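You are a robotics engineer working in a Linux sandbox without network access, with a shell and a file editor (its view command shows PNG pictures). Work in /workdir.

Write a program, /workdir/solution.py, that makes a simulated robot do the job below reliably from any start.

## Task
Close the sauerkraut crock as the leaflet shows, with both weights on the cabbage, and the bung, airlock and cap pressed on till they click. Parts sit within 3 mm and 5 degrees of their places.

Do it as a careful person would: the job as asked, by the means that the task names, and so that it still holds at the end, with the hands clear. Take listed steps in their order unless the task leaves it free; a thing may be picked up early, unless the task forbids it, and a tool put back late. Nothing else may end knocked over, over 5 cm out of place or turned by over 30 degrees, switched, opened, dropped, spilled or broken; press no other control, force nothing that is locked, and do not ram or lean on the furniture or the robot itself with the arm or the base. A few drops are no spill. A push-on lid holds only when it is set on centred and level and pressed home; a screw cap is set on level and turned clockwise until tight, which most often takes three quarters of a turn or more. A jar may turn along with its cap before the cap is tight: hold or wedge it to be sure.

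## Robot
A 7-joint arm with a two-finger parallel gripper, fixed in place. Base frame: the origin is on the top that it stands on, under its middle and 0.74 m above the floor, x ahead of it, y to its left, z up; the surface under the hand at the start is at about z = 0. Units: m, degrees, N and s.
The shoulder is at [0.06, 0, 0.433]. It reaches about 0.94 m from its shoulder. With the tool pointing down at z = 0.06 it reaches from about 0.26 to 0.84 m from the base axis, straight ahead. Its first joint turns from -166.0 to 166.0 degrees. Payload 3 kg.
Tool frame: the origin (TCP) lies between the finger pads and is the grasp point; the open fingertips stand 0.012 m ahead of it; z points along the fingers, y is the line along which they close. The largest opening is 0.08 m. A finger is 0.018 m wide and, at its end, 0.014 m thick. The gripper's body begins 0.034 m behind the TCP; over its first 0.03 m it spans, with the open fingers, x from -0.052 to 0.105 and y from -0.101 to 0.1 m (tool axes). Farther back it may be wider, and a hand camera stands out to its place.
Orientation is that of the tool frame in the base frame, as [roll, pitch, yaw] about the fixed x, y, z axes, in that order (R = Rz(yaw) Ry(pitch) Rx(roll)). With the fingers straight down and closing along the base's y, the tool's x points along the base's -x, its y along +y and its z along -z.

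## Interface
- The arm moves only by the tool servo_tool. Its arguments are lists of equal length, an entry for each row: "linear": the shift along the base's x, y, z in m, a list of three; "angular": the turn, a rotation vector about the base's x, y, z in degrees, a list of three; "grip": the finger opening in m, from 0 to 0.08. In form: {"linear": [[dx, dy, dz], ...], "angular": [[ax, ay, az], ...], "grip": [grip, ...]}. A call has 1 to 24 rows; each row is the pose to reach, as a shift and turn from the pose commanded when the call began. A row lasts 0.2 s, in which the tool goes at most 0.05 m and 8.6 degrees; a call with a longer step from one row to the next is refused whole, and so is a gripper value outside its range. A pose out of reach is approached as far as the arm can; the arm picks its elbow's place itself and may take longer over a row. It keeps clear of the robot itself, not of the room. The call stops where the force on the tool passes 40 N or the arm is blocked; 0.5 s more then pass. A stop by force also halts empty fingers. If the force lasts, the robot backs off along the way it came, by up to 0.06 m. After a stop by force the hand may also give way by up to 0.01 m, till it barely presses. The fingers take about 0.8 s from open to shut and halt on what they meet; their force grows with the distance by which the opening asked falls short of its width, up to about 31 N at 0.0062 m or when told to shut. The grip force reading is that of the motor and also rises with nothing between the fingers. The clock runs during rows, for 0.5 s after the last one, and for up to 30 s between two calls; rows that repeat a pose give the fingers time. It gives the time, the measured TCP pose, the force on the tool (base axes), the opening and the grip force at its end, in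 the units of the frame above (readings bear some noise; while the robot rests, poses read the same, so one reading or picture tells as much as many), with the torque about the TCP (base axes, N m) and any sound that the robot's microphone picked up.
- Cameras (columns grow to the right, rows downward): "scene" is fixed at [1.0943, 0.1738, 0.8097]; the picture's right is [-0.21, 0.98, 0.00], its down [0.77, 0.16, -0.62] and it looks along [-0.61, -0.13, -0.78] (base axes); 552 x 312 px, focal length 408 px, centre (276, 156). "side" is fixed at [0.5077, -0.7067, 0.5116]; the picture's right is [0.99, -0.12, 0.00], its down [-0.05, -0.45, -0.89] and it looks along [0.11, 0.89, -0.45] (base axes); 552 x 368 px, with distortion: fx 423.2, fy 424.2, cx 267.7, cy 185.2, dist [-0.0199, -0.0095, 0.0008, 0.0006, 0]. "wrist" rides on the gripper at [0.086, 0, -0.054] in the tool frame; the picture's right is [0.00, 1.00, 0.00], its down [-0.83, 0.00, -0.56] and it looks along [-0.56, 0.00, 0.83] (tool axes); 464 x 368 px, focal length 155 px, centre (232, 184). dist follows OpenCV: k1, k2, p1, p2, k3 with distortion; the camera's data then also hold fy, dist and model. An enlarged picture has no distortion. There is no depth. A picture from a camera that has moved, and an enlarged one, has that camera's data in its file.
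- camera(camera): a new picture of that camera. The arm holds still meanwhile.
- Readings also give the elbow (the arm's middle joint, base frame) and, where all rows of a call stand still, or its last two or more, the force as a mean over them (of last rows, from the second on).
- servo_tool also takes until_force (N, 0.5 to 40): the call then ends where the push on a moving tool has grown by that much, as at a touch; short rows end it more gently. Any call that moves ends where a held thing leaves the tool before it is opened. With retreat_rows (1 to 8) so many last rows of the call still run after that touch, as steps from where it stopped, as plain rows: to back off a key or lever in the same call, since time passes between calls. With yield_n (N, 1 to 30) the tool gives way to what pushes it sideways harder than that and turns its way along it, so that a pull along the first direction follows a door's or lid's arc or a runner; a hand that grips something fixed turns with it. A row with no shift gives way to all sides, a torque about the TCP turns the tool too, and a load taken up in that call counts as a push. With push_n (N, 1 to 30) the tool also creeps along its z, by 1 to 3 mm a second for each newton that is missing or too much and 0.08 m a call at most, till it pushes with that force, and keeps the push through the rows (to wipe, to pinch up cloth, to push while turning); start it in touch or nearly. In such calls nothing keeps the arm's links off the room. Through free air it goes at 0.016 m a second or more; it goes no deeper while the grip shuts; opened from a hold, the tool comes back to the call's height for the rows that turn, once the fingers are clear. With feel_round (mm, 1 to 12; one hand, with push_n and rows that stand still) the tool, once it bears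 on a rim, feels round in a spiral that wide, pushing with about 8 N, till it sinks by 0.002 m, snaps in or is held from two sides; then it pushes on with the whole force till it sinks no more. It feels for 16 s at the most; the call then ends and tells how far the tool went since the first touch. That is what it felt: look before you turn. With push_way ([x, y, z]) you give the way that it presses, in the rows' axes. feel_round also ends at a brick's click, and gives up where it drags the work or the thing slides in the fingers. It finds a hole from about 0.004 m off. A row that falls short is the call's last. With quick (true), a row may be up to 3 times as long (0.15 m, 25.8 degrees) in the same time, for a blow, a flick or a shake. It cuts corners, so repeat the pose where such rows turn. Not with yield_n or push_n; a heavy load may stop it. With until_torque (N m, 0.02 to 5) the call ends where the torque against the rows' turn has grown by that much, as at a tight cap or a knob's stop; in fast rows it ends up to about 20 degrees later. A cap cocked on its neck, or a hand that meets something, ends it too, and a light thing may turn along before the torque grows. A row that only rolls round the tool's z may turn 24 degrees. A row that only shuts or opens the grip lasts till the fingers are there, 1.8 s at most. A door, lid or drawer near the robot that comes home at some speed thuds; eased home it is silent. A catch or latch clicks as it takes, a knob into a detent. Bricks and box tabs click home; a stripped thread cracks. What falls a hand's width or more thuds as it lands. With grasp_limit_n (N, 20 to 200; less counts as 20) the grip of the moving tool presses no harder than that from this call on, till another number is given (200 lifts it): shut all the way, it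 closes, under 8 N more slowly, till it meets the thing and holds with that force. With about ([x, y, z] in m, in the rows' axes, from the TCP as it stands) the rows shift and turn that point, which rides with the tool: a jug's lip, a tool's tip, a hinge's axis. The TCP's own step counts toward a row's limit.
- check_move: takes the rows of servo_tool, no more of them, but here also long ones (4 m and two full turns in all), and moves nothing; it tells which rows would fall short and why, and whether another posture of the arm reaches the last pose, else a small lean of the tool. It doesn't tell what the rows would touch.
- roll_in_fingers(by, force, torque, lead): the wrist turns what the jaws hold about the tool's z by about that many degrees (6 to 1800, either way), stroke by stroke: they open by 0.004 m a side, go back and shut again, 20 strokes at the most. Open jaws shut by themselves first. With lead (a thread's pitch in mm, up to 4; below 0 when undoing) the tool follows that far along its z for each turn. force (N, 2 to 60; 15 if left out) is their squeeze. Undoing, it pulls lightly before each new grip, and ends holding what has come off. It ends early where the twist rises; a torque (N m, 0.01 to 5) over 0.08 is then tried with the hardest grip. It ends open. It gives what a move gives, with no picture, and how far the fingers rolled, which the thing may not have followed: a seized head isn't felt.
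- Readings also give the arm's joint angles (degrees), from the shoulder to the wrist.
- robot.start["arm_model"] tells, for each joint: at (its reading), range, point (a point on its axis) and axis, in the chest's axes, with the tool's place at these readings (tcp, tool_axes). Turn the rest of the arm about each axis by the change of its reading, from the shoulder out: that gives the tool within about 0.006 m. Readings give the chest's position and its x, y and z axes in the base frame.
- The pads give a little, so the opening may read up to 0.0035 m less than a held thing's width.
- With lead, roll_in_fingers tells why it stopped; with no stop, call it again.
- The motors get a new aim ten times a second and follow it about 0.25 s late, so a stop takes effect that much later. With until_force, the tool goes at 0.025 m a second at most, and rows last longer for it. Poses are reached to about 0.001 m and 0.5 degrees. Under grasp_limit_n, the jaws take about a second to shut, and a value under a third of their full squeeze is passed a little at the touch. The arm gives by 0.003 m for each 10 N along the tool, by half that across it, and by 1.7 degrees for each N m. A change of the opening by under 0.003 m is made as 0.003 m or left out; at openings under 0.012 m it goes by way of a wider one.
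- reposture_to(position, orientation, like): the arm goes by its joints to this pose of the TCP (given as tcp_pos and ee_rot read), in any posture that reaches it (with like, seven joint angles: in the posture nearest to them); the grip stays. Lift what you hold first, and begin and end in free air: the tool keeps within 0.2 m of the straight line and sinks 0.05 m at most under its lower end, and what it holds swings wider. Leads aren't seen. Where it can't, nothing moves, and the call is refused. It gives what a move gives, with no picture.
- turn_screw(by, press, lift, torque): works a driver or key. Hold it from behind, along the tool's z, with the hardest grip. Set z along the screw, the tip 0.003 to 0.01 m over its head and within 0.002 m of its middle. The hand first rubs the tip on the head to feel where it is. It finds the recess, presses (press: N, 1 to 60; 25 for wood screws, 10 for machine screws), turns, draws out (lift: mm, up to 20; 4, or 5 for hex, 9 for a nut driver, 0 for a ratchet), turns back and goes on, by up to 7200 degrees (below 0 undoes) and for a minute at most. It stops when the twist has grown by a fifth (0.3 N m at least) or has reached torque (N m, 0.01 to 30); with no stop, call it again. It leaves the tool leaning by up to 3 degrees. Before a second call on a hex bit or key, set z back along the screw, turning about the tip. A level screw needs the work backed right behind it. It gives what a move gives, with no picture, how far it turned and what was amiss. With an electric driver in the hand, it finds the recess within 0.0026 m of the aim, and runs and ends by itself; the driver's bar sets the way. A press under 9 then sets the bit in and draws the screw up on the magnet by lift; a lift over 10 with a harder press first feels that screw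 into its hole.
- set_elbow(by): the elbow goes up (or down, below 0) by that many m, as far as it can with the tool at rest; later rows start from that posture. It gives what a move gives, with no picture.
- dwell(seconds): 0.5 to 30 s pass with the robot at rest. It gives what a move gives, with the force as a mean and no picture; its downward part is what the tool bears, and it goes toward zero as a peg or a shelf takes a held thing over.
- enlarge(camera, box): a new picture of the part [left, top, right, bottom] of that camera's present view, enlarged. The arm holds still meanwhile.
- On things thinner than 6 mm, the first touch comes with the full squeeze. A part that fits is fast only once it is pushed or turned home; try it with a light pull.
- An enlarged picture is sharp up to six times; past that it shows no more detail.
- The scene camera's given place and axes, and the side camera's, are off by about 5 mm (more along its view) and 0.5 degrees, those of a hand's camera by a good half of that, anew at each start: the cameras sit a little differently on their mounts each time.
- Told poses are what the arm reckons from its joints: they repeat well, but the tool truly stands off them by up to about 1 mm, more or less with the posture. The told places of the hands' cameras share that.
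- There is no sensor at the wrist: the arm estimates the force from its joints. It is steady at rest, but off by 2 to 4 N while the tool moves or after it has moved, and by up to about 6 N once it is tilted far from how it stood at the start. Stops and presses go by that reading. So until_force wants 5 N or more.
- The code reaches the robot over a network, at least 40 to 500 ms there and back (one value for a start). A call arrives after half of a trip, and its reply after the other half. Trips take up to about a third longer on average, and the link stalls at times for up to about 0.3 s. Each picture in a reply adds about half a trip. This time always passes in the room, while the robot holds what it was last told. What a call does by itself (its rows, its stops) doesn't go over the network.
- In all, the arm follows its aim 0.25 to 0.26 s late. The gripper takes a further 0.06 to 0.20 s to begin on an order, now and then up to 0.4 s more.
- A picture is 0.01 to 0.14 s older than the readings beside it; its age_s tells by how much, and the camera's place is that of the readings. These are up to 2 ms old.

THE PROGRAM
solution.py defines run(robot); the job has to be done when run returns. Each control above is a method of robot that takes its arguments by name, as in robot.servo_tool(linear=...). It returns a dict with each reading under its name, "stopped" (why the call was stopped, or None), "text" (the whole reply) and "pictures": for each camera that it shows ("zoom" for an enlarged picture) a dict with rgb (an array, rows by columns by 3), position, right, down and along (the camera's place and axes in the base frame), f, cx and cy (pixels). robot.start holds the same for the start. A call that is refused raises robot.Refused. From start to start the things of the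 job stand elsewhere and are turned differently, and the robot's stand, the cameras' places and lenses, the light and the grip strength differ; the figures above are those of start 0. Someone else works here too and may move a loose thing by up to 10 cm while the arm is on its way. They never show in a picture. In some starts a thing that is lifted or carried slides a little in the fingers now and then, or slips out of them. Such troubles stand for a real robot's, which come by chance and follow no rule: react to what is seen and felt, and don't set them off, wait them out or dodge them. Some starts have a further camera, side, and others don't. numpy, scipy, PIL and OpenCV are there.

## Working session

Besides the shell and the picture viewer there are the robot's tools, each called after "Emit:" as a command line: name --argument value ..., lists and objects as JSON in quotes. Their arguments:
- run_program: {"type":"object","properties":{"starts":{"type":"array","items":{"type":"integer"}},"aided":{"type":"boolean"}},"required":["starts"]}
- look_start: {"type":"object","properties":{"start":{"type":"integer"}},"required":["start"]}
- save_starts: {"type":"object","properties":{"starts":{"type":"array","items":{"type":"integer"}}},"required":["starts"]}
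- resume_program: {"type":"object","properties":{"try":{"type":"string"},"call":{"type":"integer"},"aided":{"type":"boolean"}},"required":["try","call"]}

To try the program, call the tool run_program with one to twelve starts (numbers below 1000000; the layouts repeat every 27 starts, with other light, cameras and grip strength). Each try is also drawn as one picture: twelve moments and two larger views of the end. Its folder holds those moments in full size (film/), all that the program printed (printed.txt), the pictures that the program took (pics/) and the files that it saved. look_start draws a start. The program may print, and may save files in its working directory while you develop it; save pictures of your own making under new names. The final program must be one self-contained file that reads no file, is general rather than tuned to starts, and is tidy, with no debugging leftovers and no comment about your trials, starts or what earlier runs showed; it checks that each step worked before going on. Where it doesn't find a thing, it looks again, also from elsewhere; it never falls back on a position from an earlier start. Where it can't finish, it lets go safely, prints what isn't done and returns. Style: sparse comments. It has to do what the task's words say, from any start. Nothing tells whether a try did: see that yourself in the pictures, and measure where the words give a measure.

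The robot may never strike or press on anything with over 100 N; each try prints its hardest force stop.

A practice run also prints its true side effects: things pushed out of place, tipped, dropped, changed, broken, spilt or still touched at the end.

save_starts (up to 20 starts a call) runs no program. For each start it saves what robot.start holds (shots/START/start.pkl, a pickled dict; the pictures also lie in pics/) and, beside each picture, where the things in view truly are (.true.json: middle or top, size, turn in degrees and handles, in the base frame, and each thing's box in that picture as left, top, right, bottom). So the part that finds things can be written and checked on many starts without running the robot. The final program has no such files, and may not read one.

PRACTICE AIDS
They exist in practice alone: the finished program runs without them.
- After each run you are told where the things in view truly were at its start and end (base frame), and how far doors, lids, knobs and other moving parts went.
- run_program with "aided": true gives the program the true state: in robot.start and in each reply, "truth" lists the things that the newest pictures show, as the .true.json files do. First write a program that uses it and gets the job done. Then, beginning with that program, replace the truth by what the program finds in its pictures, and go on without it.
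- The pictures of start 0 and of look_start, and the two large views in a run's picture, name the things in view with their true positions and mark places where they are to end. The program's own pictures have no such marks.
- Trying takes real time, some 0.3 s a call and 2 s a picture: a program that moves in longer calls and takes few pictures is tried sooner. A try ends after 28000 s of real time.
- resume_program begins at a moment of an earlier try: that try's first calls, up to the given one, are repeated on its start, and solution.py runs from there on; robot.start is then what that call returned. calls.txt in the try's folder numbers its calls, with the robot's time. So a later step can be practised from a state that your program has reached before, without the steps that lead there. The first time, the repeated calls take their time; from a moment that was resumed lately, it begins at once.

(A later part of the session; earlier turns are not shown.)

```bash
cd /workdir && cat src/a_shapes.py src/b_vision.py
```

```text
"""Closes the sauerkraut crock: weights, cover, bung, airlock, bell and dust cap, in the leaflet's order.

Parts are found by fitting their known outlines to pictures of the wrist camera. Each is measured before
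the grasp, in the hand and after it is set; the next step is always chosen from what was last seen.
"""
import itertools
from contextlib import suppress

import cv2
import numpy as np
from scipy.linalg import block_diag
from scipy.spatial import ConvexHull
from scipy.spatial.transform import Rotation as Rot

MM = 1e-3
X, Y, Z = np.eye(3)


def unit(v):
    v = np.asarray(v, float)
    return v / (np.linalg.norm(v, axis=-1, keepdims=True) + 1e-12)


def frame(place=(0, 0, 0), R=np.eye(3)):
    place, R = np.asarray(place, float), np.asarray(R, float)
    T = np.zeros(np.broadcast_shapes(place.shape[:-1], R.shape[:-2]) + (4, 4))
    T[..., :3, :3], T[..., :3, 3], T[..., 3, 3] = R, place, 1
    return T


def turn(axis, degrees):
    return frame(R=Rot.from_rotvec(np.radians(degrees)[..., None] * axis).as_matrix())


def inv(T):
    return np.linalg.inv(T)


def apply(T, points):
    return points @ np.swapaxes(T[..., :3, :3], -1, -2) + T[..., None, :3, 3]


def angle(a, b):
    return np.degrees(np.arccos(np.clip((unit(a) * unit(b)).sum(-1), -1, 1)))


def azimuth(v):
    return np.degrees(np.arctan2(v[..., 1], v[..., 0]))


def heading(degrees):
    return turn(Z, degrees)[..., :3, 0]


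def twisted(T, twist, centre):
    """T shifted by twist[:3] and turned by twist[3:] about centre."""
    R = Rot.from_rotvec(twist[..., 3:]).as_matrix()
    return frame(centre + twist[..., :3] - R @ centre, R) @ T


def levelled(T, up=Z):
    """T turned the short way about its origin till its z points along up."""
    return frame(T[:3, 3], Rot.align_vectors([up], [T[:3, 2]])[0].as_matrix() @ T[:3, :3])


def polyline(corners, step=2.5 * MM):
    """Points along a polyline, with their directions."""
    points, ways = [], []
    for a, b in zip(corners[:-1], corners[1:]):
        n = max(1, round(np.linalg.norm(b - a) / step))
        points.append(a + (np.arange(n)[:, None] + .5) / n * (b - a))
        ways.append(np.tile(unit(b - a), (n, 1)))
    return np.vstack(points), np.vstack(ways)


def circle(radius, height, count):
    out = heading(np.arange(count) * 360 / count)
    return out * radius + height * Z, np.cross(Z, out)


def rays(p, eye):
    return p[:, None] + (eye - p)[:, None] * np.geomspace(.008, .97, 44)[:, None]


class Convex:
    """A convex solid given by its corners (mm)."""

    def __init__(self, corners):
        self.corners = np.array(corners, float) * MM
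        self.planes = np.unique(ConvexHull(self.corners).equations.round(7), axis=0)

    def distance(self, p):
        return (p @ self.planes[:, :3].T + self.planes[:, 3]).max(-1)

    def hides(self, p, eye):
        """Whether the solid, taken a millimetre larger, lies between the points and the eye."""
        a, b = (q @ self.planes[:, :3].T + self.planes[:, 3] - MM for q in (p, eye))
        share = a / np.where(a == b, 1e-12, a - b)
        return np.where(a >= b, share, 0).max(-1).clip(.02) < np.where(a < b, share, 1).min(-1)

    def edges(self, eye):
        return []


def block(*spans):
    return Convex(list(itertools.product(*spans)))


class Sweep:
    """A profile (mm, anticlockwise: offset, height, crease weight) swept round z or along a convex plan."""
    CELL = .2 * MM

    def __init__(self, profile, plan=None):
        profile = np.array([tuple(p) + (0,) * (3 - len(p)) for p in profile], float)
        self.profile, self.crease = profile[:, :2] * MM, profile[:, 2]
        self.normals = unit(np.roll(self.profile, -1, 0) - self.profile) @ [[0, -1], [1, 0]]
        self.plan = None if plan is None else np.c_[plan, np.zeros(len(plan))] * MM
        if plan is None:
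            self.corners = np.vstack([circle(r, z, 24)[0] for r, z in self.profile])
        else:
            self.sides = np.cross(unit(np.roll(self.plan, -1, 0) - self.plan), Z)
            self.corners = np.vstack([self.plan + z * Z for z in (self.profile[:, 1].min(), self.profile[:, 1].max())])
        section = self.profile - (self.profile[:, :1] == 0) * (plan is None) * np.array([.03, 0])
        self.origin = section.min(0) - .03
        inside = np.zeros(np.ceil((section.max(0) + .03 - self.origin) / self.CELL).astype(int)[::-1], np.uint8)
        cv2.fillPoly(inside, [np.round((section - self.origin) / self.CELL * 16).astype(np.int32)], 1, shift=4)
        self.table = self.CELL * (cv2.distanceTransform(1 - inside, cv2.DIST_L2, 5)
                                  - cv2.distanceTransform(inside, cv2.DIST_L2, 5) + inside)

    def distance(self, p):
        if self.plan is None:
            r = np.hypot(p[..., 0], p[..., 1])
        else:
            r = (p @ self.sides.T - (self.plan * self.sides).sum(1)).max(-1)
        cell = np.round((np.stack([r, p[..., 2]], -1) - self.origin) / self.CELL)
        near = np.clip(cell, 0, np.array(self.table.shape[::-1]) - 1).astype(int)
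        d, beyond = self.table[near[..., 1], near[..., 0]], self.CELL * np.linalg.norm(cell - near, axis=-1)
        return np.where(beyond > 0, np.hypot(d, beyond), d)

    def edges(self, eye):
        """Outline and crease points seen from eye, as (points, directions, weights)."""
        found = []
        for j, (r, z) in enumerate(self.profile):
            before, after = self.normals[j - 1], self.normals[j]
            if self.plan is None and r > 0:
                p, way = circle(r, z, int(np.clip(2500 * r, 24, 96)))
            elif self.plan is not None and r > -.01:
                p, way = polyline(np.vstack([self.plan, self.plan[0]]), 4 * MM)
                p = p + r * np.cross(way, Z) + z * Z
            else:
                continue
            ray = unit(eye - p)
            a, b = ((ray * (n[0] * np.cross(way, Z) + n[1] * Z)).sum(1) > 0 for n in (before, after))
            convex = before[0] * after[1] > before[1] * after[0]
            found.append((p, way, np.where((a != b) & convex, 1, self.crease[j] * (a & b))))
            r2, z2 = self.profile[(j + 1) % len(self.profile)]
            if self.plan is None and after[0] > .3 and np.hypot(r2 - r, z2 - z) > 3 * MM:
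                cosine = (r - after[1] * (eye[2] - z) / after[0]) / max(np.hypot(*eye[:2]), 1e-6)
                for side in (-1, 1) if abs(cosine) < 1 else ():
                    out = heading(azimuth(eye) + side * np.degrees(np.arccos(cosine)))
                    p, way = polyline([out * r + z * Z, out * r2 + z2 * Z], 2 * MM)
                    found.append((p, way, np.ones(len(p))))
        return found


class Shape:
    """Solids, with marks (points, directions, weight) drawn on them; a weight below 0 is a thin dark line."""

    def __init__(self, solids, marks=()):
        self.solids, self.marks = solids, marks
        self.corners = np.vstack([s.corners for s in solids])
        self.low, self.high = self.corners.min(0), self.corners.max(0)
        self.centre, self.size = (self.low + self.high) / 2, (self.high - self.low).max()

    def distance(self, p, cutoff=.03):
        d = np.full(p.shape[:-1], cutoff)
        near = ((p > self.low - cutoff) & (p < self.high + cutoff)).all(-1)
        if near.any():
            q = p[near]
            d[near] = np.minimum(np.min([s.distance(q) for s in self.solids], 0), cutoff)
        return d

    def edges(self, eye):
        found = [e for s in self.solids for e in s.edges(eye)]
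        found += [(p, way, np.full(len(p), weight)) for p, way, weight in self.marks]
        p, way, weight = (np.concatenate(a) for a in zip(*found))
        return p[weight != 0], way[weight != 0], weight[weight != 0]


def board(a, b):
    return Shape([Sweep([(-90, 0), (0, 0), (0, 7.2), (-.8, 8), (-90, 8)], [(a, -b), (a, b), (-a, b), (-a, -b)])])


def crock():
    solids = [Sweep([(0, 0), (70, 0), (73, 20), (76, 55), (75.2, 80), (73, 102), (75.8, 106.7), (75.9, 113.3),
                     (75.3, 114.4), (74, 115), (68.15, 115, 1), (65, 72), (0, 72)])]
    ridge, crest = (np.array([(x, side * y, z) for side in (-1, 1) for x, y in half[::-side]]) for half, z in
                    ((((73, 27), (86, 16), (89, 10)), 88), (((71, 24), (83, 13.5), (85, 9)), 92)))
    marks = []
    for flip in (1, 1, 1), (-1, -1, 1):
        solids.append(Convex(np.vstack([ridge, crest, crest - 8 * Z]) * flip))
        marks += [polyline(line * flip * MM, 1.5 * MM) + (weight,) for line, weight in ((ridge, 1), (crest, .3))]
    return Shape(solids, marks)


def leaflet():
    face = frame((0, -97 * MM, 0)) @ turn(X, 60)
    lines = [[(u, 15), (u, 275)] for u in (-203, -68, 67, 201)] + [[(-203, v), (201, v)] for v in (15, 100, 188, 275)]
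    marks = [polyline(apply(face, np.c_[line, (0, 0)] * MM), .012) + (-.5,) for line in lines]
    for u, v, *radii in ((-136, 222, 26, 30), (-2, 222, 26, 30), (133, 223, 22, 30), (-2, 127, 19, 23),
                         (-136, 53, 13, 12), (-1, 48, 26, 31), (133, 52, 33, 33), (133, 52, 10, 10)):
        ring = heading(np.arange(0, 361, 20)) * (*radii, 0) + (u, v, 0)
        marks.append(polyline(apply(face, ring * MM), .012) + (1,))
    return Shape([Convex([(x, y, z) for x in (-210, 210) for y, z in ((-97, 0), (56, 265), (62, 263), (98, 0))])], marks)


COVER = [(11, 0), (63, 0), (64.5, 2), (64.5, 7), (75, 7), (76.2, 7.7), (76.2, 13), (75.5, 14.4), (74, 15), (22, 15),
         (22, 31), (21.7, 32.4, .3), (20.5, 33.2), (16.3, 33.3, .8), (15, 31.6), (14.5, 15), (11, 15)]
BUNG = [(5.1, 0, 1), (12.5, 0), (13.75, 1.9), (15.55, 28, 1), (6.5, 28, .6), (5.15, 26.5, .8)]
HALF_MOON = [(62 * np.cos(a) - 28, 62 * np.sin(a)) for a in np.linspace(-1.5385, 1.5385, 21)]
SHAPES = {
    "crock": crock(),
    "weight": Shape([
        Sweep([(-40, 0), (-1, 0), (-.1, 1.4), (-.1, 11.1, .6), (-1, 12), (-40, 12)], HALF_MOON),
        Sweep([(0, 11), (8.8, 11), (8.8, 12), (10.15, 30.1), (10.1, 30.6, .7), (9.4, 31), (0, 31)])]),
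    "cover": Shape([Sweep(COVER)]),
    "bung": Shape([Sweep(BUNG)]),
    "bung in cover": Shape([Sweep(BUNG), Sweep([(r, z - 15.3, *crease) for r, z, *crease in COVER])]),
    "airlock": Shape([Sweep([(3, 0), (3.8, 0), (4.8, 1.1), (4.8, 18), (8, 18), (8, 20.2), (4.8, 20.2), (4.8, 27.4),
                             (18, 35.4), (19, 37), (19, 88, .6), (17, 88), (17, 37), (3, 29)])],
                     [circle(19 * MM, 58 * MM, 48) + (-1.5,)]),
    "bell": Shape([Sweep([(9.8, 0, 1), (11.4, 0), (11.45, 39.7), (10.8, 41.3, .2), (9.2, 42), (0, 42), (0, 20),
                          (9.8, 20)])]),
    "cap": Shape([Sweep([(20, 0, .7), (22.95, 0), (22.9, 10.2), (22.75, 10.6, .6), (22, 11), (0, 11), (0, 9), (20, 9)])]),
    "socket": Shape([Sweep([(0, 0), (13, 0), (13, 19), (12, 20, .3), (6.5, 20), (5, 18.5, .7), (5, 2), (0, 2)])]),
    "large board": board(85, 150),
    "small board": board(70, 80),
    "leaflet": leaflet(),
    "stand": Shape([block((-210, 145), (-145, 205), (45, 101)),
                    Convex(np.vstack([circle(80, z, 8)[0] + 60 * X for z in (100, 520)]))]),
    "unseen": Shape([block((-1500, 1500), (-1500, 1500), (0, 270))]),
}

PALM = [Convex([(x * s, y * t, z) for s in (-1, 1) for t in (-1, 1)
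                for x, y, z in ((18, 96, -34), (22, 103, -44), (32, 104, -100), (32, 104, -135))]),
        block((-53, -25), (-17, 17), (-87, -46)),
        Convex([(x, y, z) for y in (-13, 13) for x, z in ((97, -45), (111, -67), (90, -84), (74, -61))]),
        Convex([(x, y, z) for y in (-7, 7) for x, z in ((30, -98), (30, -85), (88, -63), (90, -76))])]


def pads(opening):
    """The edges of the dark finger pads that the wrist camera sees, in the tool frame."""
    lines = np.array([[(11.1, 1, 7.4), (11.1, 8, 7.4)], [(-4.4, 1, -8.2), (-4.4, 7, -8.2)],
                      [(11.7, 8.3, -7.2), (11.7, 8.3, 4.4)], [(9.7, 6.95, -8.2), (-2.4, 6.95, -8.2)]]) * MM
    marks = [polyline((line + Y * opening / 2) * (1, side, 1), MM) + (1,) for line in lines for side in (-1, 1)]
    return Shape([block((-1, 1), (-1, 1), (-1, 1))], marks)


def fingers(opening):
    """The two fingers at that opening, in the tool frame."""
    solids = []
    for side in (-1, 1):
        for levels in (((9, 0, 14, 9.5), (6.5, 0, 14, 12), (9, 0, 14, -7)),
                       ((9, 7.5, 15, -7), (10.5, 17, 26, -22), (10.5, 17, 26, -35))):
            solids.append(Convex([(s * x, side * (opening / 2 / MM + y), z) for x, inner, outer, z in levels
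                                  for s in (-1, 1) for y in (inner, outer)]))
    return solids


class Thing:
    def __init__(self, kind, pose=np.eye(4), shape=None):
        self.kind, self.pose, self.shape = kind, pose, shape or SHAPES[kind]
        self.merit, self.views, self.bumps, self.clicked = 0, [], [], False
        self.presses = self.placings = self.pushes = self.offset = 0

    def at(self, pose):
        return Thing(self.kind, pose, self.shape)

    def distance(self, p, cutoff=.03):
        return self.shape.distance((p - self.pose[:3, 3]) @ self.pose[:3, :3], cutoff)

    def outline(self, eye):
        """The edges that the thing itself does not hide from the eye: points, directions and weights."""
        eye = apply(inv(self.pose), eye)[0]
        p, way, weight = self.shape.edges(eye)
        seen = self.shape.distance(rays(p, eye), MM).min(1) > -.35 * MM
        return apply(self.pose, p[seen]), way[seen] @ self.pose[:3, :3].T, weight[seen]

    @property
    def corners(self):
        return apply(self.pose, self.shape.corners)

    @property
    def centre(self):
        return apply(self.pose, self.shape.centre)[0]

    @property
    def top(self):
        return apply(self.pose, self.shape.high * Z)[0]

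    @property
    def axis(self):
        return self.pose[:3, 2]


def clearance(things, p, cutoff=.03):
    d = np.full(p.shape[:-1], cutoff)
    for thing in things:
        d = np.minimum(d, thing.distance(p, cutoff))
    return d


MOUNT = frame((.0862, 0, -.0544)) @ turn(Y, -34.23) @ turn(Z, 90)
WRIST_SIZE, WRIST_FOCAL = np.array([464, 368]), 155


def sample(image, uv):
    flat = np.asarray(uv, np.float32).reshape(-1, 2)
    padded = np.resize(flat, (-(-len(flat) // 1024), 1024, 2))
    values = cv2.remap(image, padded, None, cv2.INTER_LINEAR, borderMode=cv2.BORDER_REPLICATE)
    return values.reshape(-1, *image.shape[2:])[:len(flat)].reshape(uv.shape[:-1] + image.shape[2:])


class Sight:
    """What the camera would see from a pose; hand is the gripper as it stands, which hides part of that."""

    def __init__(self, camera, hand, focal=WRIST_FOCAL, middle=WRIST_SIZE / 2, size=WRIST_SIZE):
        self.camera, self.hand, self.focal, self.middle, self.size = camera, hand, focal, middle, size

    @property
    def eye(self):
        return self.camera[:3, 3]

    def project(self, p):
        v = (p - self.eye) @ self.camera[:3, :3]
        return self.focal * v[..., :2] / np.maximum(v[..., 2:], 1e-3) + self.middle

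    def contains(self, uv, border=2):
        u, v = uv[..., 0], uv[..., 1]
< truncated 44 characters > (u < self.size[0] - 1 - border) & (v < self.size[1] - 1 - border)

    def sees(self, p, others=()):
        seen = self.contains(self.project(p))
        if self.hand:
            ends = [apply(inv(self.hand.pose), q) for q in (p, self.eye)]
            seen &= ~np.any([solid.hides(*ends) for solid in self.hand.shape.solids], 0)
        if seen.any():
            seen[seen] = clearance(others, rays(p[seen], self.eye)[:, 8:], 2 * MM).min(1) > .8 * MM
        return seen

    def outline(self, thing, others=()):
        p, way, weight = thing.outline(self.eye)
        seen = self.sees(p, others)
        return p[seen], way[seen], weight[seen]


class View(Sight):
    """A picture that was taken."""

    def __init__(self, rgb, camera, focal, middle, hand=None):
        super().__init__(camera, hand, focal, np.array(middle), np.array(rgb.shape[1::-1]))
        self.smooth = cv2.GaussianBlur(rgb.astype(np.float32), (0, 0), 1.2)
        self.lab = cv2.GaussianBlur(cv2.cvtColor(rgb.astype(np.float32) / 255, cv2.COLOR_RGB2Lab), (0, 0), .8)
        self.gx, self.gy = (cv2.Scharr(self.lab, -1, *d) / 32 for d in ((1, 0), (0, 1)))
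        power = (self.gx ** 2 + self.gy ** 2).sum(2)
        self.faint = .5 + 2.5 * np.sqrt(np.percentile(power[power > 0], 25))
        self.maps = {}

    def colour(self, p):
        """Log red over green, log blue over green and log brightness where the points appear."""
        red, green, blue = np.moveaxis(np.log(sample(self.smooth, self.project(p)) + 4), -1, 0)
        return np.stack([red - green, blue - green, green], -1)

    def ground(self, spot):
        """The tint that most of the table round the spot has."""
        p = spot + np.random.default_rng(0).uniform(-.28, .28, (1500, 3)) * (1, 1, 0)
        return np.median(self.colour(p[self.sees(p)]), 0)[:2]

    def across(self, p, way):
        uv = self.project(p)
        return uv, unit(self.project(p + 1e-4 * way) - uv) @ [[0, -1], [1, 0]]

    def directions(self, blur):
        """Edge direction at each pixel as a doubled angle, about equally strong for all clear edges."""
        if blur not in self.maps:
            xx, yy, xy = ((a * b).sum(2) for a, b in ((self.gx, self.gx), (self.gy, self.gy), (self.gx, self.gy)))
            size = np.sqrt(xx + yy) + 1e-6
            crest = (size / cv2.dilate(size, np.ones((5, 5), np.uint8))) ** 4
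            field = np.dstack([xx - yy, 2 * xy]) * (crest / (size ** 2 + self.faint ** 2))[..., None]
            self.maps[blur] = cv2.GaussianBlur(field.astype(np.float32), (0, 0), blur) * np.hypot(blur, .8) * 1.1
        return self.maps[blur]

    def agreement(self, p, way, blur, shifts=0):
        """How well the picture's edges run along the given ones, also for many shifts of them."""
        n, uv = self.across(p, way)[1], self.project(p + shifts)
        field = sample(self.directions(blur), uv)
        along = field[..., 0] * (n[..., 0] ** 2 - n[..., 1] ** 2) + field[..., 1] * 2 * n[..., 0] * n[..., 1]
        return np.clip(along, -.2, 1) * self.contains(uv)

    def match(self, p, way, weight, reach):
        """For each point the offset (px) to the best edge across it, that edge's clarity, and the normal."""
        uv, n = self.across(p, way)
        t = np.arange(-2 * reach - 1, 2 * reach + 1.01, .5)
        line = uv[:, None] + t[:, None] * n[:, None]
        gx, gy = sample(self.gx, line), sample(self.gy, line)
        nx, ny = n[:, 0, None, None], n[:, 1, None, None]
        size = np.linalg.norm(gx * nx + gy * ny, axis=2) - .7 * np.linalg.norm(gx * ny - gy * nx, axis=2)
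        thin = weight < 0
        if thin.any():
            half = 1.2 + .4 * MM * self.focal / np.linalg.norm(p[0] - self.eye)
            left, mid, right = (sample(self.lab, line[thin] + s * half * n[thin, None])[..., 0] for s in (-1, 0, 1))
            size[thin] = .5 * (left + right - 2 * mid) - .3 * np.abs(left - right)
        a, b, c = size[:, :-2], size[:, 1:-1], size[:, 2:]
        clarity = np.where((b >= a) & (b > c) & (b > 0), b ** 2 / (b ** 2 + self.faint ** 2), 0)
        best = np.arange(len(p)), np.argmax(clarity * b.clip(0) ** .3 * np.exp(-.5 * (t[1:-1] / reach) ** 2), 1)
        shift = .25 * (c - a)[best] / np.maximum((2 * b - a - c)[best], 1e-6)
        return t[1:-1][best[1]] + shift.clip(-.25, .25), clarity[best], n

    def slopes(self, p, n, centre):
        """How far each point moves across its edge (px) for a twist about centre."""
        v = (p - self.eye) @ self.camera[:3, :3]
        g = np.c_[n, -(n * v[:, :2]).sum(1) / v[:, 2]] * self.focal / v[:, 2:] @ self.camera[:3, :3].T
        return np.c_[g, np.cross(p - centre, g)]


def doubt(shift, turning, axes=np.eye(4)):
    """Spread of a pose (mm and degrees along and about the given axes) as a matrix on twists."""
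    return np.kron(np.eye(2), axes[:3, :3]) * np.r_[np.ones(3) * shift * MM, np.radians(np.ones(3) * turning)]


def scatter(thing, views, spread, others, seed):
    """Moves the thing within the spread to where its outline agrees best with the pictures."""
    rng = np.random.default_rng(seed)
    scale = 1.
    for blur in (7, 4, 4, 2, 2):
        draws = rng.normal(size=(400, 6)) * scale
        draws[0] = 0
        moves = twisted(np.eye(4), draws @ spread.T, thing.centre)
        merit = -.002 * (draws ** 2).sum(1)
        for view in views:
            p, way, weight = (a[::2] for a in view.outline(thing, others))
            if len(p):
                fits = view.agreement(apply(moves, p), way @ moves[:, :3, :3].transpose(0, 2, 1), blur)
                merit = merit + fits @ np.abs(weight) / np.abs(weight).sum()
        thing = thing.at(moves[np.argmax(merit)] @ thing.pose)
        scale *= .55
    return thing


def fit(thing, views, spread, others=(), tries=2):
    """Lays the thing's outline on the pictures' edges; spread says how far its pose may be off."""
    starts = [thing] + [scatter(thing, views, spread, others, seed) for seed in range(tries)]
    return max((settle(start, thing, views, spread, others) for start in starts), key=lambda t: t.merit)


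def settle(thing, prior, views, spread, others):
    """Draws the outline onto the nearest edges; each of several pictures may be off by a small shift of its own."""
    count = len(views)
    firmness = block_diag(np.linalg.inv(spread @ spread.T), np.eye(3 * count) / ((.4 if count > 1 else .01) * MM) ** 2)
    slips = np.zeros((count, 3))
    for reach in (4, 3, 2, 1.5, 1):
        centre, rows = thing.centre, []
        for view, slip, which in zip(views, slips, np.eye(count)):
            p, way, weight = view.outline(thing, others)
            if len(p):
                offset, clarity, n = view.match(p + slip, way, weight, reach)
                slopes = view.slopes(p, n, centre)
                rows.append(np.c_[slopes, np.kron(which, slopes[:, :3]), offset, clarity * np.abs(weight)])
        if not rows:
            break
        J, offset, trust = np.split(np.vstack(rows), (-2, -1), 1)
        swing = Rot.from_matrix((thing.pose @ inv(prior.pose))[:3, :3]).as_rotvec()
        drift = np.r_[centre - prior.centre, swing, slips.ravel()][:, None]
        step = 0 * drift
        for _ in range(4):
            w = .15 * trust / (1 + ((offset - J @ step) / (.5 * reach)) ** 2) ** 2
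            step = np.linalg.solve(J.T @ (w * J) + firmness, J.T @ (w * offset) - firmness @ drift)
        thing = thing.at(twisted(thing.pose, step[:6, 0], centre))
        slips += step[6:].reshape(-1, 3)
    thing = thing.at(thing.pose)
    thing.merit, thing.views = np.mean([support(thing, v, others, slip) for v, slip in zip(views, slips)]), views
    return thing


def support(thing, view, others=(), slip=0):
    """The share of the thing's outline that lies on edges of the picture."""
    p, way, weight = view.outline(thing, others)
    if len(p) < 8:
        return 0.
    offset, clarity, _ = view.match(p + slip, way, weight, 1)
    return (clarity * np.exp(-.5 * (offset / 1.2) ** 2)) @ np.abs(weight) / (np.abs(weight).sum() + 3)


def lying(step, end=360):
    return turn(Z, np.arange(0, end, step)) @ turn(Y, 90)


FIXTURES = ("crock", "leaflet", "large board", "small board", "socket")
UPRIGHT = np.eye(4)[None]
LEAN = {"cap": .26, "weight": .12, "cover": .08}  # tilt (rad) of a part that rests on a board's edge
BLUE, WOOD = (-.29, .3, .14), (.26, -.36, .15)
# kind: the ways it can rest, its tint against the table's (red, blue, tolerance), points that show the tint
LOOKS = {
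    "crock": (UPRIGHT, (0, -.42, .25), circle(.035, .072, 6)[0]),
    "leaflet": (turn(Z, np.arange(0, 360, 3)) @ frame(.28 * Y), (0, 0, 9), Z[None] * .1),
    "large board": (turn(Z, np.arange(0, 180, 3)), BLUE, np.array(list(itertools.product((-.075, .075), (-.14, 0, .14), [.008])))),
    "small board": (turn(Z, np.arange(0, 180, 5)), BLUE, np.array(list(itertools.product((-.06, 0, .06), (-.07, .07), [.008])))),
    "socket": (UPRIGHT, WOOD, circle(.009, .02, 6)[0]),
    "weight": (turn(Z, np.arange(0, 360, 8)), (.05, -.06, .08), circle(1, .012, 6)[0] * (.017, .04, 1)),
    "cover": (UPRIGHT, WOOD, circle(.05, .015, 6)[0]),
    "bung": (np.vstack([UPRIGHT, lying(20)]), (.85, -.78, .4), circle(.009, .018, 6)[0]),
    "airlock": (np.vstack([UPRIGHT, lying(8)]), (-.09, .09, .13), np.outer(np.linspace(.04, .08, 4), Z)),
    "bell": (np.vstack([UPRIGHT, lying(12, 180)]), (-.01, .03, .09), np.outer(np.linspace(.01, .036, 4), Z)),
    "cap": (UPRIGHT, (1.2, -.14, .5), circle(.016, .01, 6)[0]),
}


def tinted(thing, view, table, shifts=0):
    """From 0 to 1: whether the picture has the thing's colour where the thing would be."""
    _, (*tint, tolerance), spots = LOOKS[thing.kind]
    off = view.colour(apply(thing.pose, spots) + shifts)[..., :2] - tint
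    off = 0 * off if table is None else off - table
    return (1 / (1 + ((off ** 2).sum(-1) / tolerance ** 2) ** 2)).mean(-1)


def set_down(thing, others, level=0):
    """The thing at the height where it rests on that level, or on something flat under its middle."""
    column = thing.centre * (1, 1, 0) + np.outer(level + np.arange(.5, 25) * MM, Z)
    solid = clearance([t for t in others if "board" in t.kind or t.kind == "cover"], column) < 0
    return thing.at(frame(Z * (column[solid, 2].max(initial=level) - thing.corners[:, 2].min())) @ thing.pose)


def clash(thing, others):
    """How deep the thing would reach into the others."""
    others = [t for t in others if "board" not in t.kind]
    return -min(0, clearance(others, np.linspace(thing.centre, thing.corners, 3)).min())


def seek(kind, view, spot, span, others, table):
    """The likeliest poses of such a thing within a square round the spot and resting at its level, best first."""
    step = np.clip(.06 * SHAPES[kind].size, .0025, .007)
    blur = round(max(1, .7 * step * view.focal / np.linalg.norm(view.eye - spot)), 1)
    tiles = int(np.ceil(span / .18))
    line = np.arange(-span / tiles / 2, span / tiles / 2, step)
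    grid = np.array(list(itertools.product(line, line, [0])))
    guesses = []
    for tile in itertools.product(*[(np.arange(tiles) + .5) / tiles - .5] * 2, [0]):
        middle = spot + span * np.array(tile)
        free = view.sees(middle + grid + .016 * Z, others) | (kind == "leaflet")
        if "board" in kind:
            free &= clearance(others, middle + grid + 4 * MM * Z) > 0
        shifts = grid[free][:, None]
        for stance in LOOKS[kind][0] if len(shifts) else ():
            thing = Thing(kind, stance)
            foot = np.r_[thing.centre[:2] * (kind != "leaflet"), thing.corners[:, 2].min() - 4 * MM]
            thing = thing.at(frame(middle - foot) @ stance)
            tint = tinted(thing, view, table, shifts)
            likely = np.flatnonzero(tint > .2)
            p, way, weight = thing.outline(view.eye)
            if len(likely) and len(p):
                few = np.linspace(0, len(p) - 1, min(len(p), 70)).astype(int)
                weight = np.abs(weight[few])
                score = view.agreement(p[few], way[few], blur, shifts[likely]) @ weight / weight.sum() * tint[likely]
                guesses.append((score.max(), thing.at(frame(shifts[likely[score.argmax()], 0]) @ thing.pose)))
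    found, tried = [], []
    for _, guess in sorted(guesses, key=lambda g: -g[0]):
        if len(tried) < 8 and sum(np.linalg.norm(guess.centre - c) < 5 * step for c in tried) < 3:
            tried.append(guess.centre)
            fixed = kind in FIXTURES
            spread = doubt((step / MM, step / MM, 1 if fixed else 2.5), (.2, .2, 3) if fixed else 6)
            thing = fit(set_down(guess, others, spot[2]), [view], spread, others, tries=1)
            shown = len(view.outline(thing, others)[0]) / max(1, len(thing.outline(view.eye)[0]))
            thing.merit *= tinted(thing, view, table) ** .5 * min(1, shown / .6)
            if clash(thing, others) < 4 * MM:
                found.append(thing)
    return sorted(found, key=lambda t: -t.merit)


def hollow(thing, height, others):
    """How much darker than its side a tube's end looks, in the pictures that face this end."""
    end = apply(thing.pose, circle(3 * MM, height, 6)[0])
    out = unit(end.mean(0) - thing.centre)
    side = apply(thing.pose, LOOKS[thing.kind][2])
    return max([view.colour(side)[:, 2].max() - np.median(view.colour(end)[:, 2]) - .55 for view in thing.views
                if angle(view.eye - end[0], out) < 68 and view.sees(end + 2 * MM * out, others).all()], default=0)


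def squared(thing):
    """The thing turned to stand or lie exactly, whichever is nearer."""
    stands = abs(thing.axis[2]) > .7
    axis = unit(thing.axis * ((0, 0, 1) if stands else (1, 1, 0)))
    pivot = frame(thing.shape.high * Z if thing.axis[2] > .7 else thing.shape.centre)
    return thing.at(levelled(thing.pose @ pivot, axis) @ inv(pivot))


def best_reading(thing, views, others):
    """Fits the thing anew, also in the other poses that look much the same."""
    if thing.kind == "crock":
        turned = [thing.at(thing.pose @ turn(Z, yaw)) for yaw in range(-88, 92, 4)]
        thing = max(turned, key=lambda t: sum(support(t, view, others) for view in views))
        return fit(thing, views, doubt(2, (.2, .2, 3)), others)
    guesses = [thing]
    if thing.kind in ("bung", "bell", "cap"):
        middle = frame(thing.shape.centre)
        guesses.append(thing.at(thing.pose @ middle @ turn(X, 180) @ inv(middle)))

    def worth(t):
        return t.merit + (t.kind == "bell" and hollow(t, 0, others) - hollow(t, t.shape.high[2], others))

    resting = max((fit(squared(t), views, doubt(2.5, (.4, .4, 4)), others) for t in guesses), key=worth)
    guesses += [resting.at(twisted(resting.pose, np.r_[3 * MM * Z, way * LEAN[thing.kind]], resting.centre))
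                for way in (circle(1, 0, 6)[0] if thing.kind in LEAN else [])]
    leaning = max((fit(t, views, doubt(2.5, 5), others) for t in guesses + [resting]), key=worth)
    return leaning if worth(leaning) > worth(resting) + .04 else resting
```

```bash
cd /workdir && cat src/c_arm.py src/d_robot.py
```

```text
class Arm:
    """Kinematics from the robot's own arm model, for many postures at once."""
    SEEDS = np.radians([[0, 20, 0, 110, 0, 60, 0], [-30, 30, 40, 110, -50, 70, 0], [30, 30, -40, 110, 50, 70, 0],
                        [-20, 30, 20, 110, 80, 70, 0], [20, 30, -20, 110, -80, 70, 0]])
    RADII = np.array([70] * 2 + [60] * 6 + [55] * 3 + [60, 48, 52, 52]) * MM

    def __init__(self, start):
        model, chest = start["arm_model"], np.array(start["chest position"])
        self.at, self.axis, self.point = np.radians(model["at"]), unit(model["axis"]), model["point"] + chest
        self.low, self.high = np.radians(model["range"]).T
        self.tool = frame(model["tcp"] + chest, Rot.from_matrix(np.transpose(model["tool_axes"])).as_matrix())
        self.foot = self.point[0] * (1, 1, 0)

    def forward(self, q):
        """Tool poses, and a point and the direction of each joint's axis."""
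        T, points, axes = frame(np.zeros((len(q), 3))), [], []
        for i, (point, axis) in enumerate(zip(self.point, self.axis)):
            points.append(T[:, :3, :3] @ point + T[:, :3, 3])
            axes.append(T[:, :3, :3] @ axis)
            T = T @ twisted(np.eye(4), np.outer(q[:, i] - self.at[i], np.r_[0, 0, 0, axis]), point)
        return T @ self.tool, np.stack(points, 1), np.stack(axes, 1)

    def balls(self, q):
        """Tool poses and the centres of balls that cover the links."""
        T, points, axes = self.forward(q)
        shoulder, elbow, wrist = points[:, 1], points[:, 3], points[:, 5]
        centres = [shoulder + out * axes[:, 2] for out in (.17, .26)] + [elbow + s * axes[:, 3] for s in (-.055, .055)]
        centres += [wrist - back * axes[:, 4] for back in (.35, .29, .23, .17)]
        centres += [wrist + .075 * axes[:, 5] - back * axes[:, 4] for back in (0, .07, .14)]
        centres += [wrist] + [T[:, :3, 3] - back * T[:, :3, 2] for back in (.15, .2, .25)]
        return T, np.stack(centres, 1)

    def strain(self, q):
        """How awkward the postures are, and the slope of that."""
        low, high = np.maximum(0, .4 - (q - self.low)), np.maximum(0, .4 - (self.high - q))
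        w = np.array([0, 0, .5, 0, .15, 0, 0])
        return (w * q ** 2 + 15 * (low ** 2 + high ** 2)).sum(-1), 2 * w * q + 30 * (high - low)

    def solve(self, goals, q, relax=False):
        """Postures for the goals, starting from q; with relax they also drift to less awkward ones."""
        q, steps = np.array(q), 40 if relax else 16
        for k in range(steps):
            T, points, axes = self.forward(q)
            swing = Rot.from_matrix(goals[:, :3, :3] @ T[:, :3, :3].transpose(0, 2, 1)).as_rotvec()
            error = np.c_[goals[:, :3, 3] - T[:, :3, 3], .25 * swing]
            J = np.concatenate([np.cross(axes, T[:, None, :3, 3] - points), .25 * axes], 2)
            drift = -.08 * self.strain(q)[1] * (relax and k < steps - 8)
            rest = error - np.einsum("nij,ni->nj", J, drift)
            A = J.transpose(0, 2, 1) @ J + (1e-4 + .05 * (error ** 2).sum(1))[:, None, None] * np.eye(6)
            step = drift + (J @ np.linalg.solve(A, rest[..., None]))[..., 0]
            q += step / np.maximum(1, np.abs(step).max(1, keepdims=True) / .4)
            wraps = relax and k < 12
            if wraps:
                middle = (self.low[6] + self.high[6]) / 2
                q[:, 6] = (q[:, 6] - middle + np.pi) % (2 * np.pi) - np.pi + middle
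            q[:, :7 - wraps] = np.clip(q, self.low + .03, self.high - .03)[:, :7 - wraps]
        return q, np.linalg.norm(error, axis=1) < .5 * MM

    def postures(self, goals, things):
        """For each goal the least awkward posture that keeps the links clear, and its strain (inf if none)."""
        q, many = np.tile(self.SEEDS, (len(goals), 1)), np.repeat(goals, len(self.SEEDS), 0)
        q[:, 0] += np.radians(azimuth(many[:, :3, 3] - self.foot))
        q, reached = self.solve(many, q, relax=True)
        room = self.link_room(self.balls(q)[1], things)
        cost = np.where(reached & (room > 8 * MM), self.strain(q)[0] + 20 * (.03 - room), np.inf)
        best = cost.reshape(len(goals), -1).argmin(1) + len(self.SEEDS) * np.arange(len(goals))
        return q[best], cost[best]

    def link_room(self, centres, things):
        things = [t for t in things if t.kind not in ("stand", "unseen")]
        return np.minimum((np.minimum(clearance(things, centres, .11), centres[..., 2]) - self.RADII).min(-1), .03)


def skin(solids, step):
    """Points on the surfaces of convex solids."""
    points = []
    for solid in solids:
        for a, b, c in solid.corners[ConvexHull(solid.corners).simplices]:
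            n = int(max(np.linalg.norm(b - a), np.linalg.norm(c - a), np.linalg.norm(c - b)) / step) + 2
            points += [a + (i * (b - a) + j * (c - a)) / n for i in range(n + 1) for j in range(n + 1 - i)]
    points = np.vstack([s.corners for s in solids] + [points])
    return points[np.unique(np.round(points / step), axis=0, return_index=True)[1]]


PALM_SKIN = np.vstack([skin(PALM, 14 * MM)] + [s.corners for s in PALM])
FINGER_SKIN = np.vstack([skin(fingers(0), 5 * MM)] + [s.corners for s in fingers(0)])
FINGER_SIDE = np.where(FINGER_SKIN[:, 1:2] < 0, -Y, Y)


def least_distance(p, things, cutoff):
    if not p.size:
        return np.zeros(len(p))
    low, high = p.min((0, 1)) - cutoff, p.max((0, 1)) + cutoff
    spans = [t.corners for t in things]
    near = [t for t, c in zip(things, spans) if (c.min(0) < high).all() and (c.max(0) > low).all()]
    return np.minimum(clearance(near, p, cutoff), p[..., 2]).min(-1)


def gap(points, tools, things, cutoff=.03):
    """Least distance from these tool-frame points to the things and the table, for each tool pose."""
    flat = tools.reshape(-1, 4, 4)
    least = least_distance(apply(flat, points[::9]), things, cutoff)
    free = least > -2 * MM
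    least[free] = least_distance(apply(flat[free], points), things, cutoff)
    return least.reshape(tools.shape[:-2])


def facing(yaw, pitch=0):
    """Tool pointing down with its camera toward yaw, then pitched so that the camera rises."""
    return turn(Z, yaw) @ turn(X, 180) @ turn(Y, pitch)


def route(arm, start, goal, room):
    """Postures to pass through so that straight joint moves stay clear; room gives the clearance of postures."""
    ends = np.array([start, goal])
    tools = arm.forward(ends)[0]
    stops = []
    for q, tool in zip(ends, tools):
        bearing = azimuth(tool[:3, 3] - arm.foot)
        ways = np.vstack([Z, Z + heading(bearing + np.arange(0, 360, 90)) / 2, -tool[:3, 2]])
        shifts = np.vstack([up * ways for up in (.05, .12, .22, .34)])
        raised = arm.solve(frame(shifts) @ tool, np.tile(q, (len(shifts), 1)))[0]
        stops.append([q, *raised, np.r_[np.radians([bearing, 0, 0, 95, 0, 85]), q[6]]])
    tightest, legs = room(ends), {}

    def safety(a, b):
        """The least share of the wanted clearance on this leg; less is wanted near a tight end."""
        key = a.tobytes() + b.tobytes()
        if key not in legs:
            share = .5 - .5 * np.cos(np.linspace(0, np.pi, 4 + int(np.abs(b - a).max() / .035)))
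            q = a + np.outer(share, b - a)
            away = np.linalg.norm(arm.forward(q)[0][:, None, :3, 3] - tools[:, :3, 3], axis=2)
            floor = min(0, tightest.min()) - MM
            legs[key] = ((room(q) - floor) / np.minimum(.023, (.7 * (tightest - floor) + .2 * away).min(1))).min()
        return legs[key]

    def length(way):
        moves = np.abs(np.diff([start, *way, goal], axis=0)) @ (1, 1, .7, 1, .4, .4, .2)
        return moves.sum() + .15 * np.count_nonzero(moves)

    ways = sorted(itertools.product(*stops), key=length)
    for need, (a, b) in itertools.product((1, .6, .3), ways):
        if safety(start, a) > need and safety(b, goal) > need and safety(a, b) > max(need, .6):
            return [q for before, q in zip((start, a, b), (a, b, goal)) if (q != before).any()]
    return None


class Trouble(Exception):
    """A step did not go as expected; look again and retry."""


class NoWay(Trouble):
    """The arm found no way to a posture."""


class Body:
    """The robot's motions and pictures, with what it knows to be around it."""

    def __init__(self, robot):
        self.robot, self.arm = robot, Arm(robot.start)
        self.things = [Thing("stand")]
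        self.held = None
        self.grip = .08
        self.caution = 3 * MM
        self.lens = np.eye(4)
        self.clicks = 0
        self.note(robot.start)

    def note(self, reply):
        self.reply = reply
        self.tool = frame(reply["tcp_pos"], Rot.from_euler("xyz", reply["ee_rot"], degrees=True).as_matrix())
        self.joints, self.opening = np.radians(reply["joint angles"]), reply["gripper_width"]
        heard = " ".join(line for line in reply["text"].splitlines() if line.startswith("heard"))
        self.clicks += "snap" in heard or "click" in heard
        return reply

    def besides(self, *things):
        return [t for t in self.things if not any(t is other for other in things)]

    def slide(self, goal, step=.03, **options):
        """Straight to the tool pose; tells whether the call was stopped on the way."""
        shift = goal[:3, 3] - self.tool[:3, 3]
        swing = Rot.from_matrix(goal[:3, :3] @ self.tool[:3, :3].T).as_rotvec(degrees=True)
        count = int(max(np.linalg.norm(shift) / step, np.linalg.norm(swing) / 6)) + 1
        for done in range(0, count, 24):
            share = np.arange(1, min(24, count - done) + 1)[:, None] / count
            self.note(self.robot.servo_tool(linear=(share * shift).tolist(), angular=(share * swing).tolist(),
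                                            grip=[self.grip] * len(share), **options))
            if self.reply["stopped"]:
                return True
        return False

    def shift(self, by, step=.03, **options):
        return self.slide(frame(by) @ self.tool, step, **options)

    def set_grip(self, opening, **options):
        self.grip = float(np.clip(opening, 0, .08))
        self.note(self.robot.servo_tool(linear=[[0, 0, 0]], angular=[[0, 0, 0]], grip=[self.grip], **options))

    def hand_room(self, tools, opening, things, held=None):
        """Clearance of the hand and of what it holds; the gripper's body is granted less than it has."""
        room = np.minimum(gap(PALM_SKIN, tools, things, .033) - self.caution,
                          gap(FINGER_SKIN + FINGER_SIDE * opening / 2, tools, things))
        return room if held is None else np.minimum(room, gap(held.corners, tools, things))

    def room(self, q):
        tools, balls = self.arm.balls(q)
        return np.minimum(self.hand_room(tools, self.opening, self.things, self.held), self.arm.link_room(balls, self.things))

    def travel(self, goal):
        """By the joints to that posture, round whatever is in the way."""
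        way = route(self.arm, self.joints, goal, self.room)
        if way is None:
            raise NoWay("no clear way for the arm")
        for stop in way:
            for q in np.linspace(self.joints, stop, 2 + int(np.abs((stop - self.joints) * (1, 1, 1, 1, 1, 1, .4)).max() / .9))[1:]:
                tool = self.arm.forward(q[None])[0][0]
                try:
                    self.note(self.robot.reposture_to(
                        position=tool[:3, 3].tolist(), like=np.degrees(q).tolist(),
                        orientation=Rot.from_matrix(tool[:3, :3]).as_euler("xyz", degrees=True).tolist()))
                except self.robot.Refused as refusal:
                    raise NoWay(f"move refused: {refusal}")
                if self.reply["stopped"]:
                    raise Trouble(self.reply["stopped"])

    def view_of(self, picture, wrist=True):
        axes = Rot.from_matrix(np.array([picture["right"], picture["down"], picture["along"]]).T).as_matrix()
        camera, hand = frame(picture["position"], axes), None
        if wrist:
            self.tool = camera @ inv(MOUNT)
            camera, hand = self.tool @ self.lens @ MOUNT, self.hand()
        return View(picture["rgb"], camera, picture["f"], (picture["cx"] - .5, picture["cy"] - .5), hand)

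    def hand(self, loaded=True):
        """All that rides with the camera and blocks its view."""
        load = [Convex(self.held.corners / MM)] if self.held and loaded else []
        return Thing("hand", self.tool, Shape(PALM[:1] + fingers(self.opening) + load))

    def photo(self, points=None, margin=0.):
        """A wrist picture, enlarged to show these points with that margin round them."""
        if points is not None:
            v = apply(inv(self.tool @ self.lens @ MOUNT), np.atleast_2d(points))
            depth = np.maximum(v[:, 2:], .02)
            uv, pad = WRIST_FOCAL * v[:, :2] / depth + WRIST_SIZE / 2, WRIST_FOCAL * margin / depth
            low, high = (uv - pad).min(0), (uv + pad).max(0)
            zoom = min(5.5, 3.5 * depth.mean() / MM / WRIST_FOCAL, 1 / ((high - low) / WRIST_SIZE).max())
            half = WRIST_SIZE / 2 / zoom
            if zoom > 1.06:
                middle = np.clip((low + high) / 2, half, WRIST_SIZE - half)
                box = np.round(np.r_[middle - half, middle + half]).astype(int).tolist()
                return self.view_of(self.robot.enlarge(camera="wrist", box=box)["pictures"]["zoom"])
        return self.view_of(self.robot.camera(camera="wrist")["pictures"]["wrist"])

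    def picture_of(self, thing, margin=.012):
        return self.photo(thing.corners, margin)

    def face(self, point, distance, slant=0, toward=None, subject=None):
        """Brings the camera to look at the point from about that distance, slant degrees from overhead."""
        options = np.array([(yaw, tip, far) for yaw in range(0, 360, 20) for tip in (-30, -15, 0, 15, 30)
                            for far in (1, 1.3)])
        tools = facing(options[:, 0], 34.23 - slant - options[:, 1])
        cameras = tools @ MOUNT
        tools[:, :3, 3] = point - cameras[:, :3, 2] * distance * options[:, 2:] - cameras[:, :3, 3]
        cost = np.abs(options[:, 1]) / 12 + 4 * (options[:, 2] - 1)
        eyes = (tools @ MOUNT)[:, :3, 3]
        if toward is not None:
            cost += angle((eyes - point) * (1, 1, 0), toward * (1, 1, 0)) / 25
        blocked = clearance(self.besides(subject), np.linspace(point + .012 * Z, eyes, 40)[3:], .012).min(0)
        cost += 3 * (.012 - blocked.clip(0)) / .012
        free = self.hand_room(tools, self.opening, self.things, self.held) > .025
        if not free.any():
            raise Trouble("no place to look from")
        q, strain = self.arm.postures(tools[free], self.things)
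        cost = cost[free] + .5 * strain + .25 * np.abs(q - self.joints).sum(1)
        for choice in np.argsort(cost)[:min(4, np.isfinite(cost).sum())]:
            try:
                return self.travel(q[choice])
            except NoWay:
                continue
        raise Trouble("no place to look from")
```

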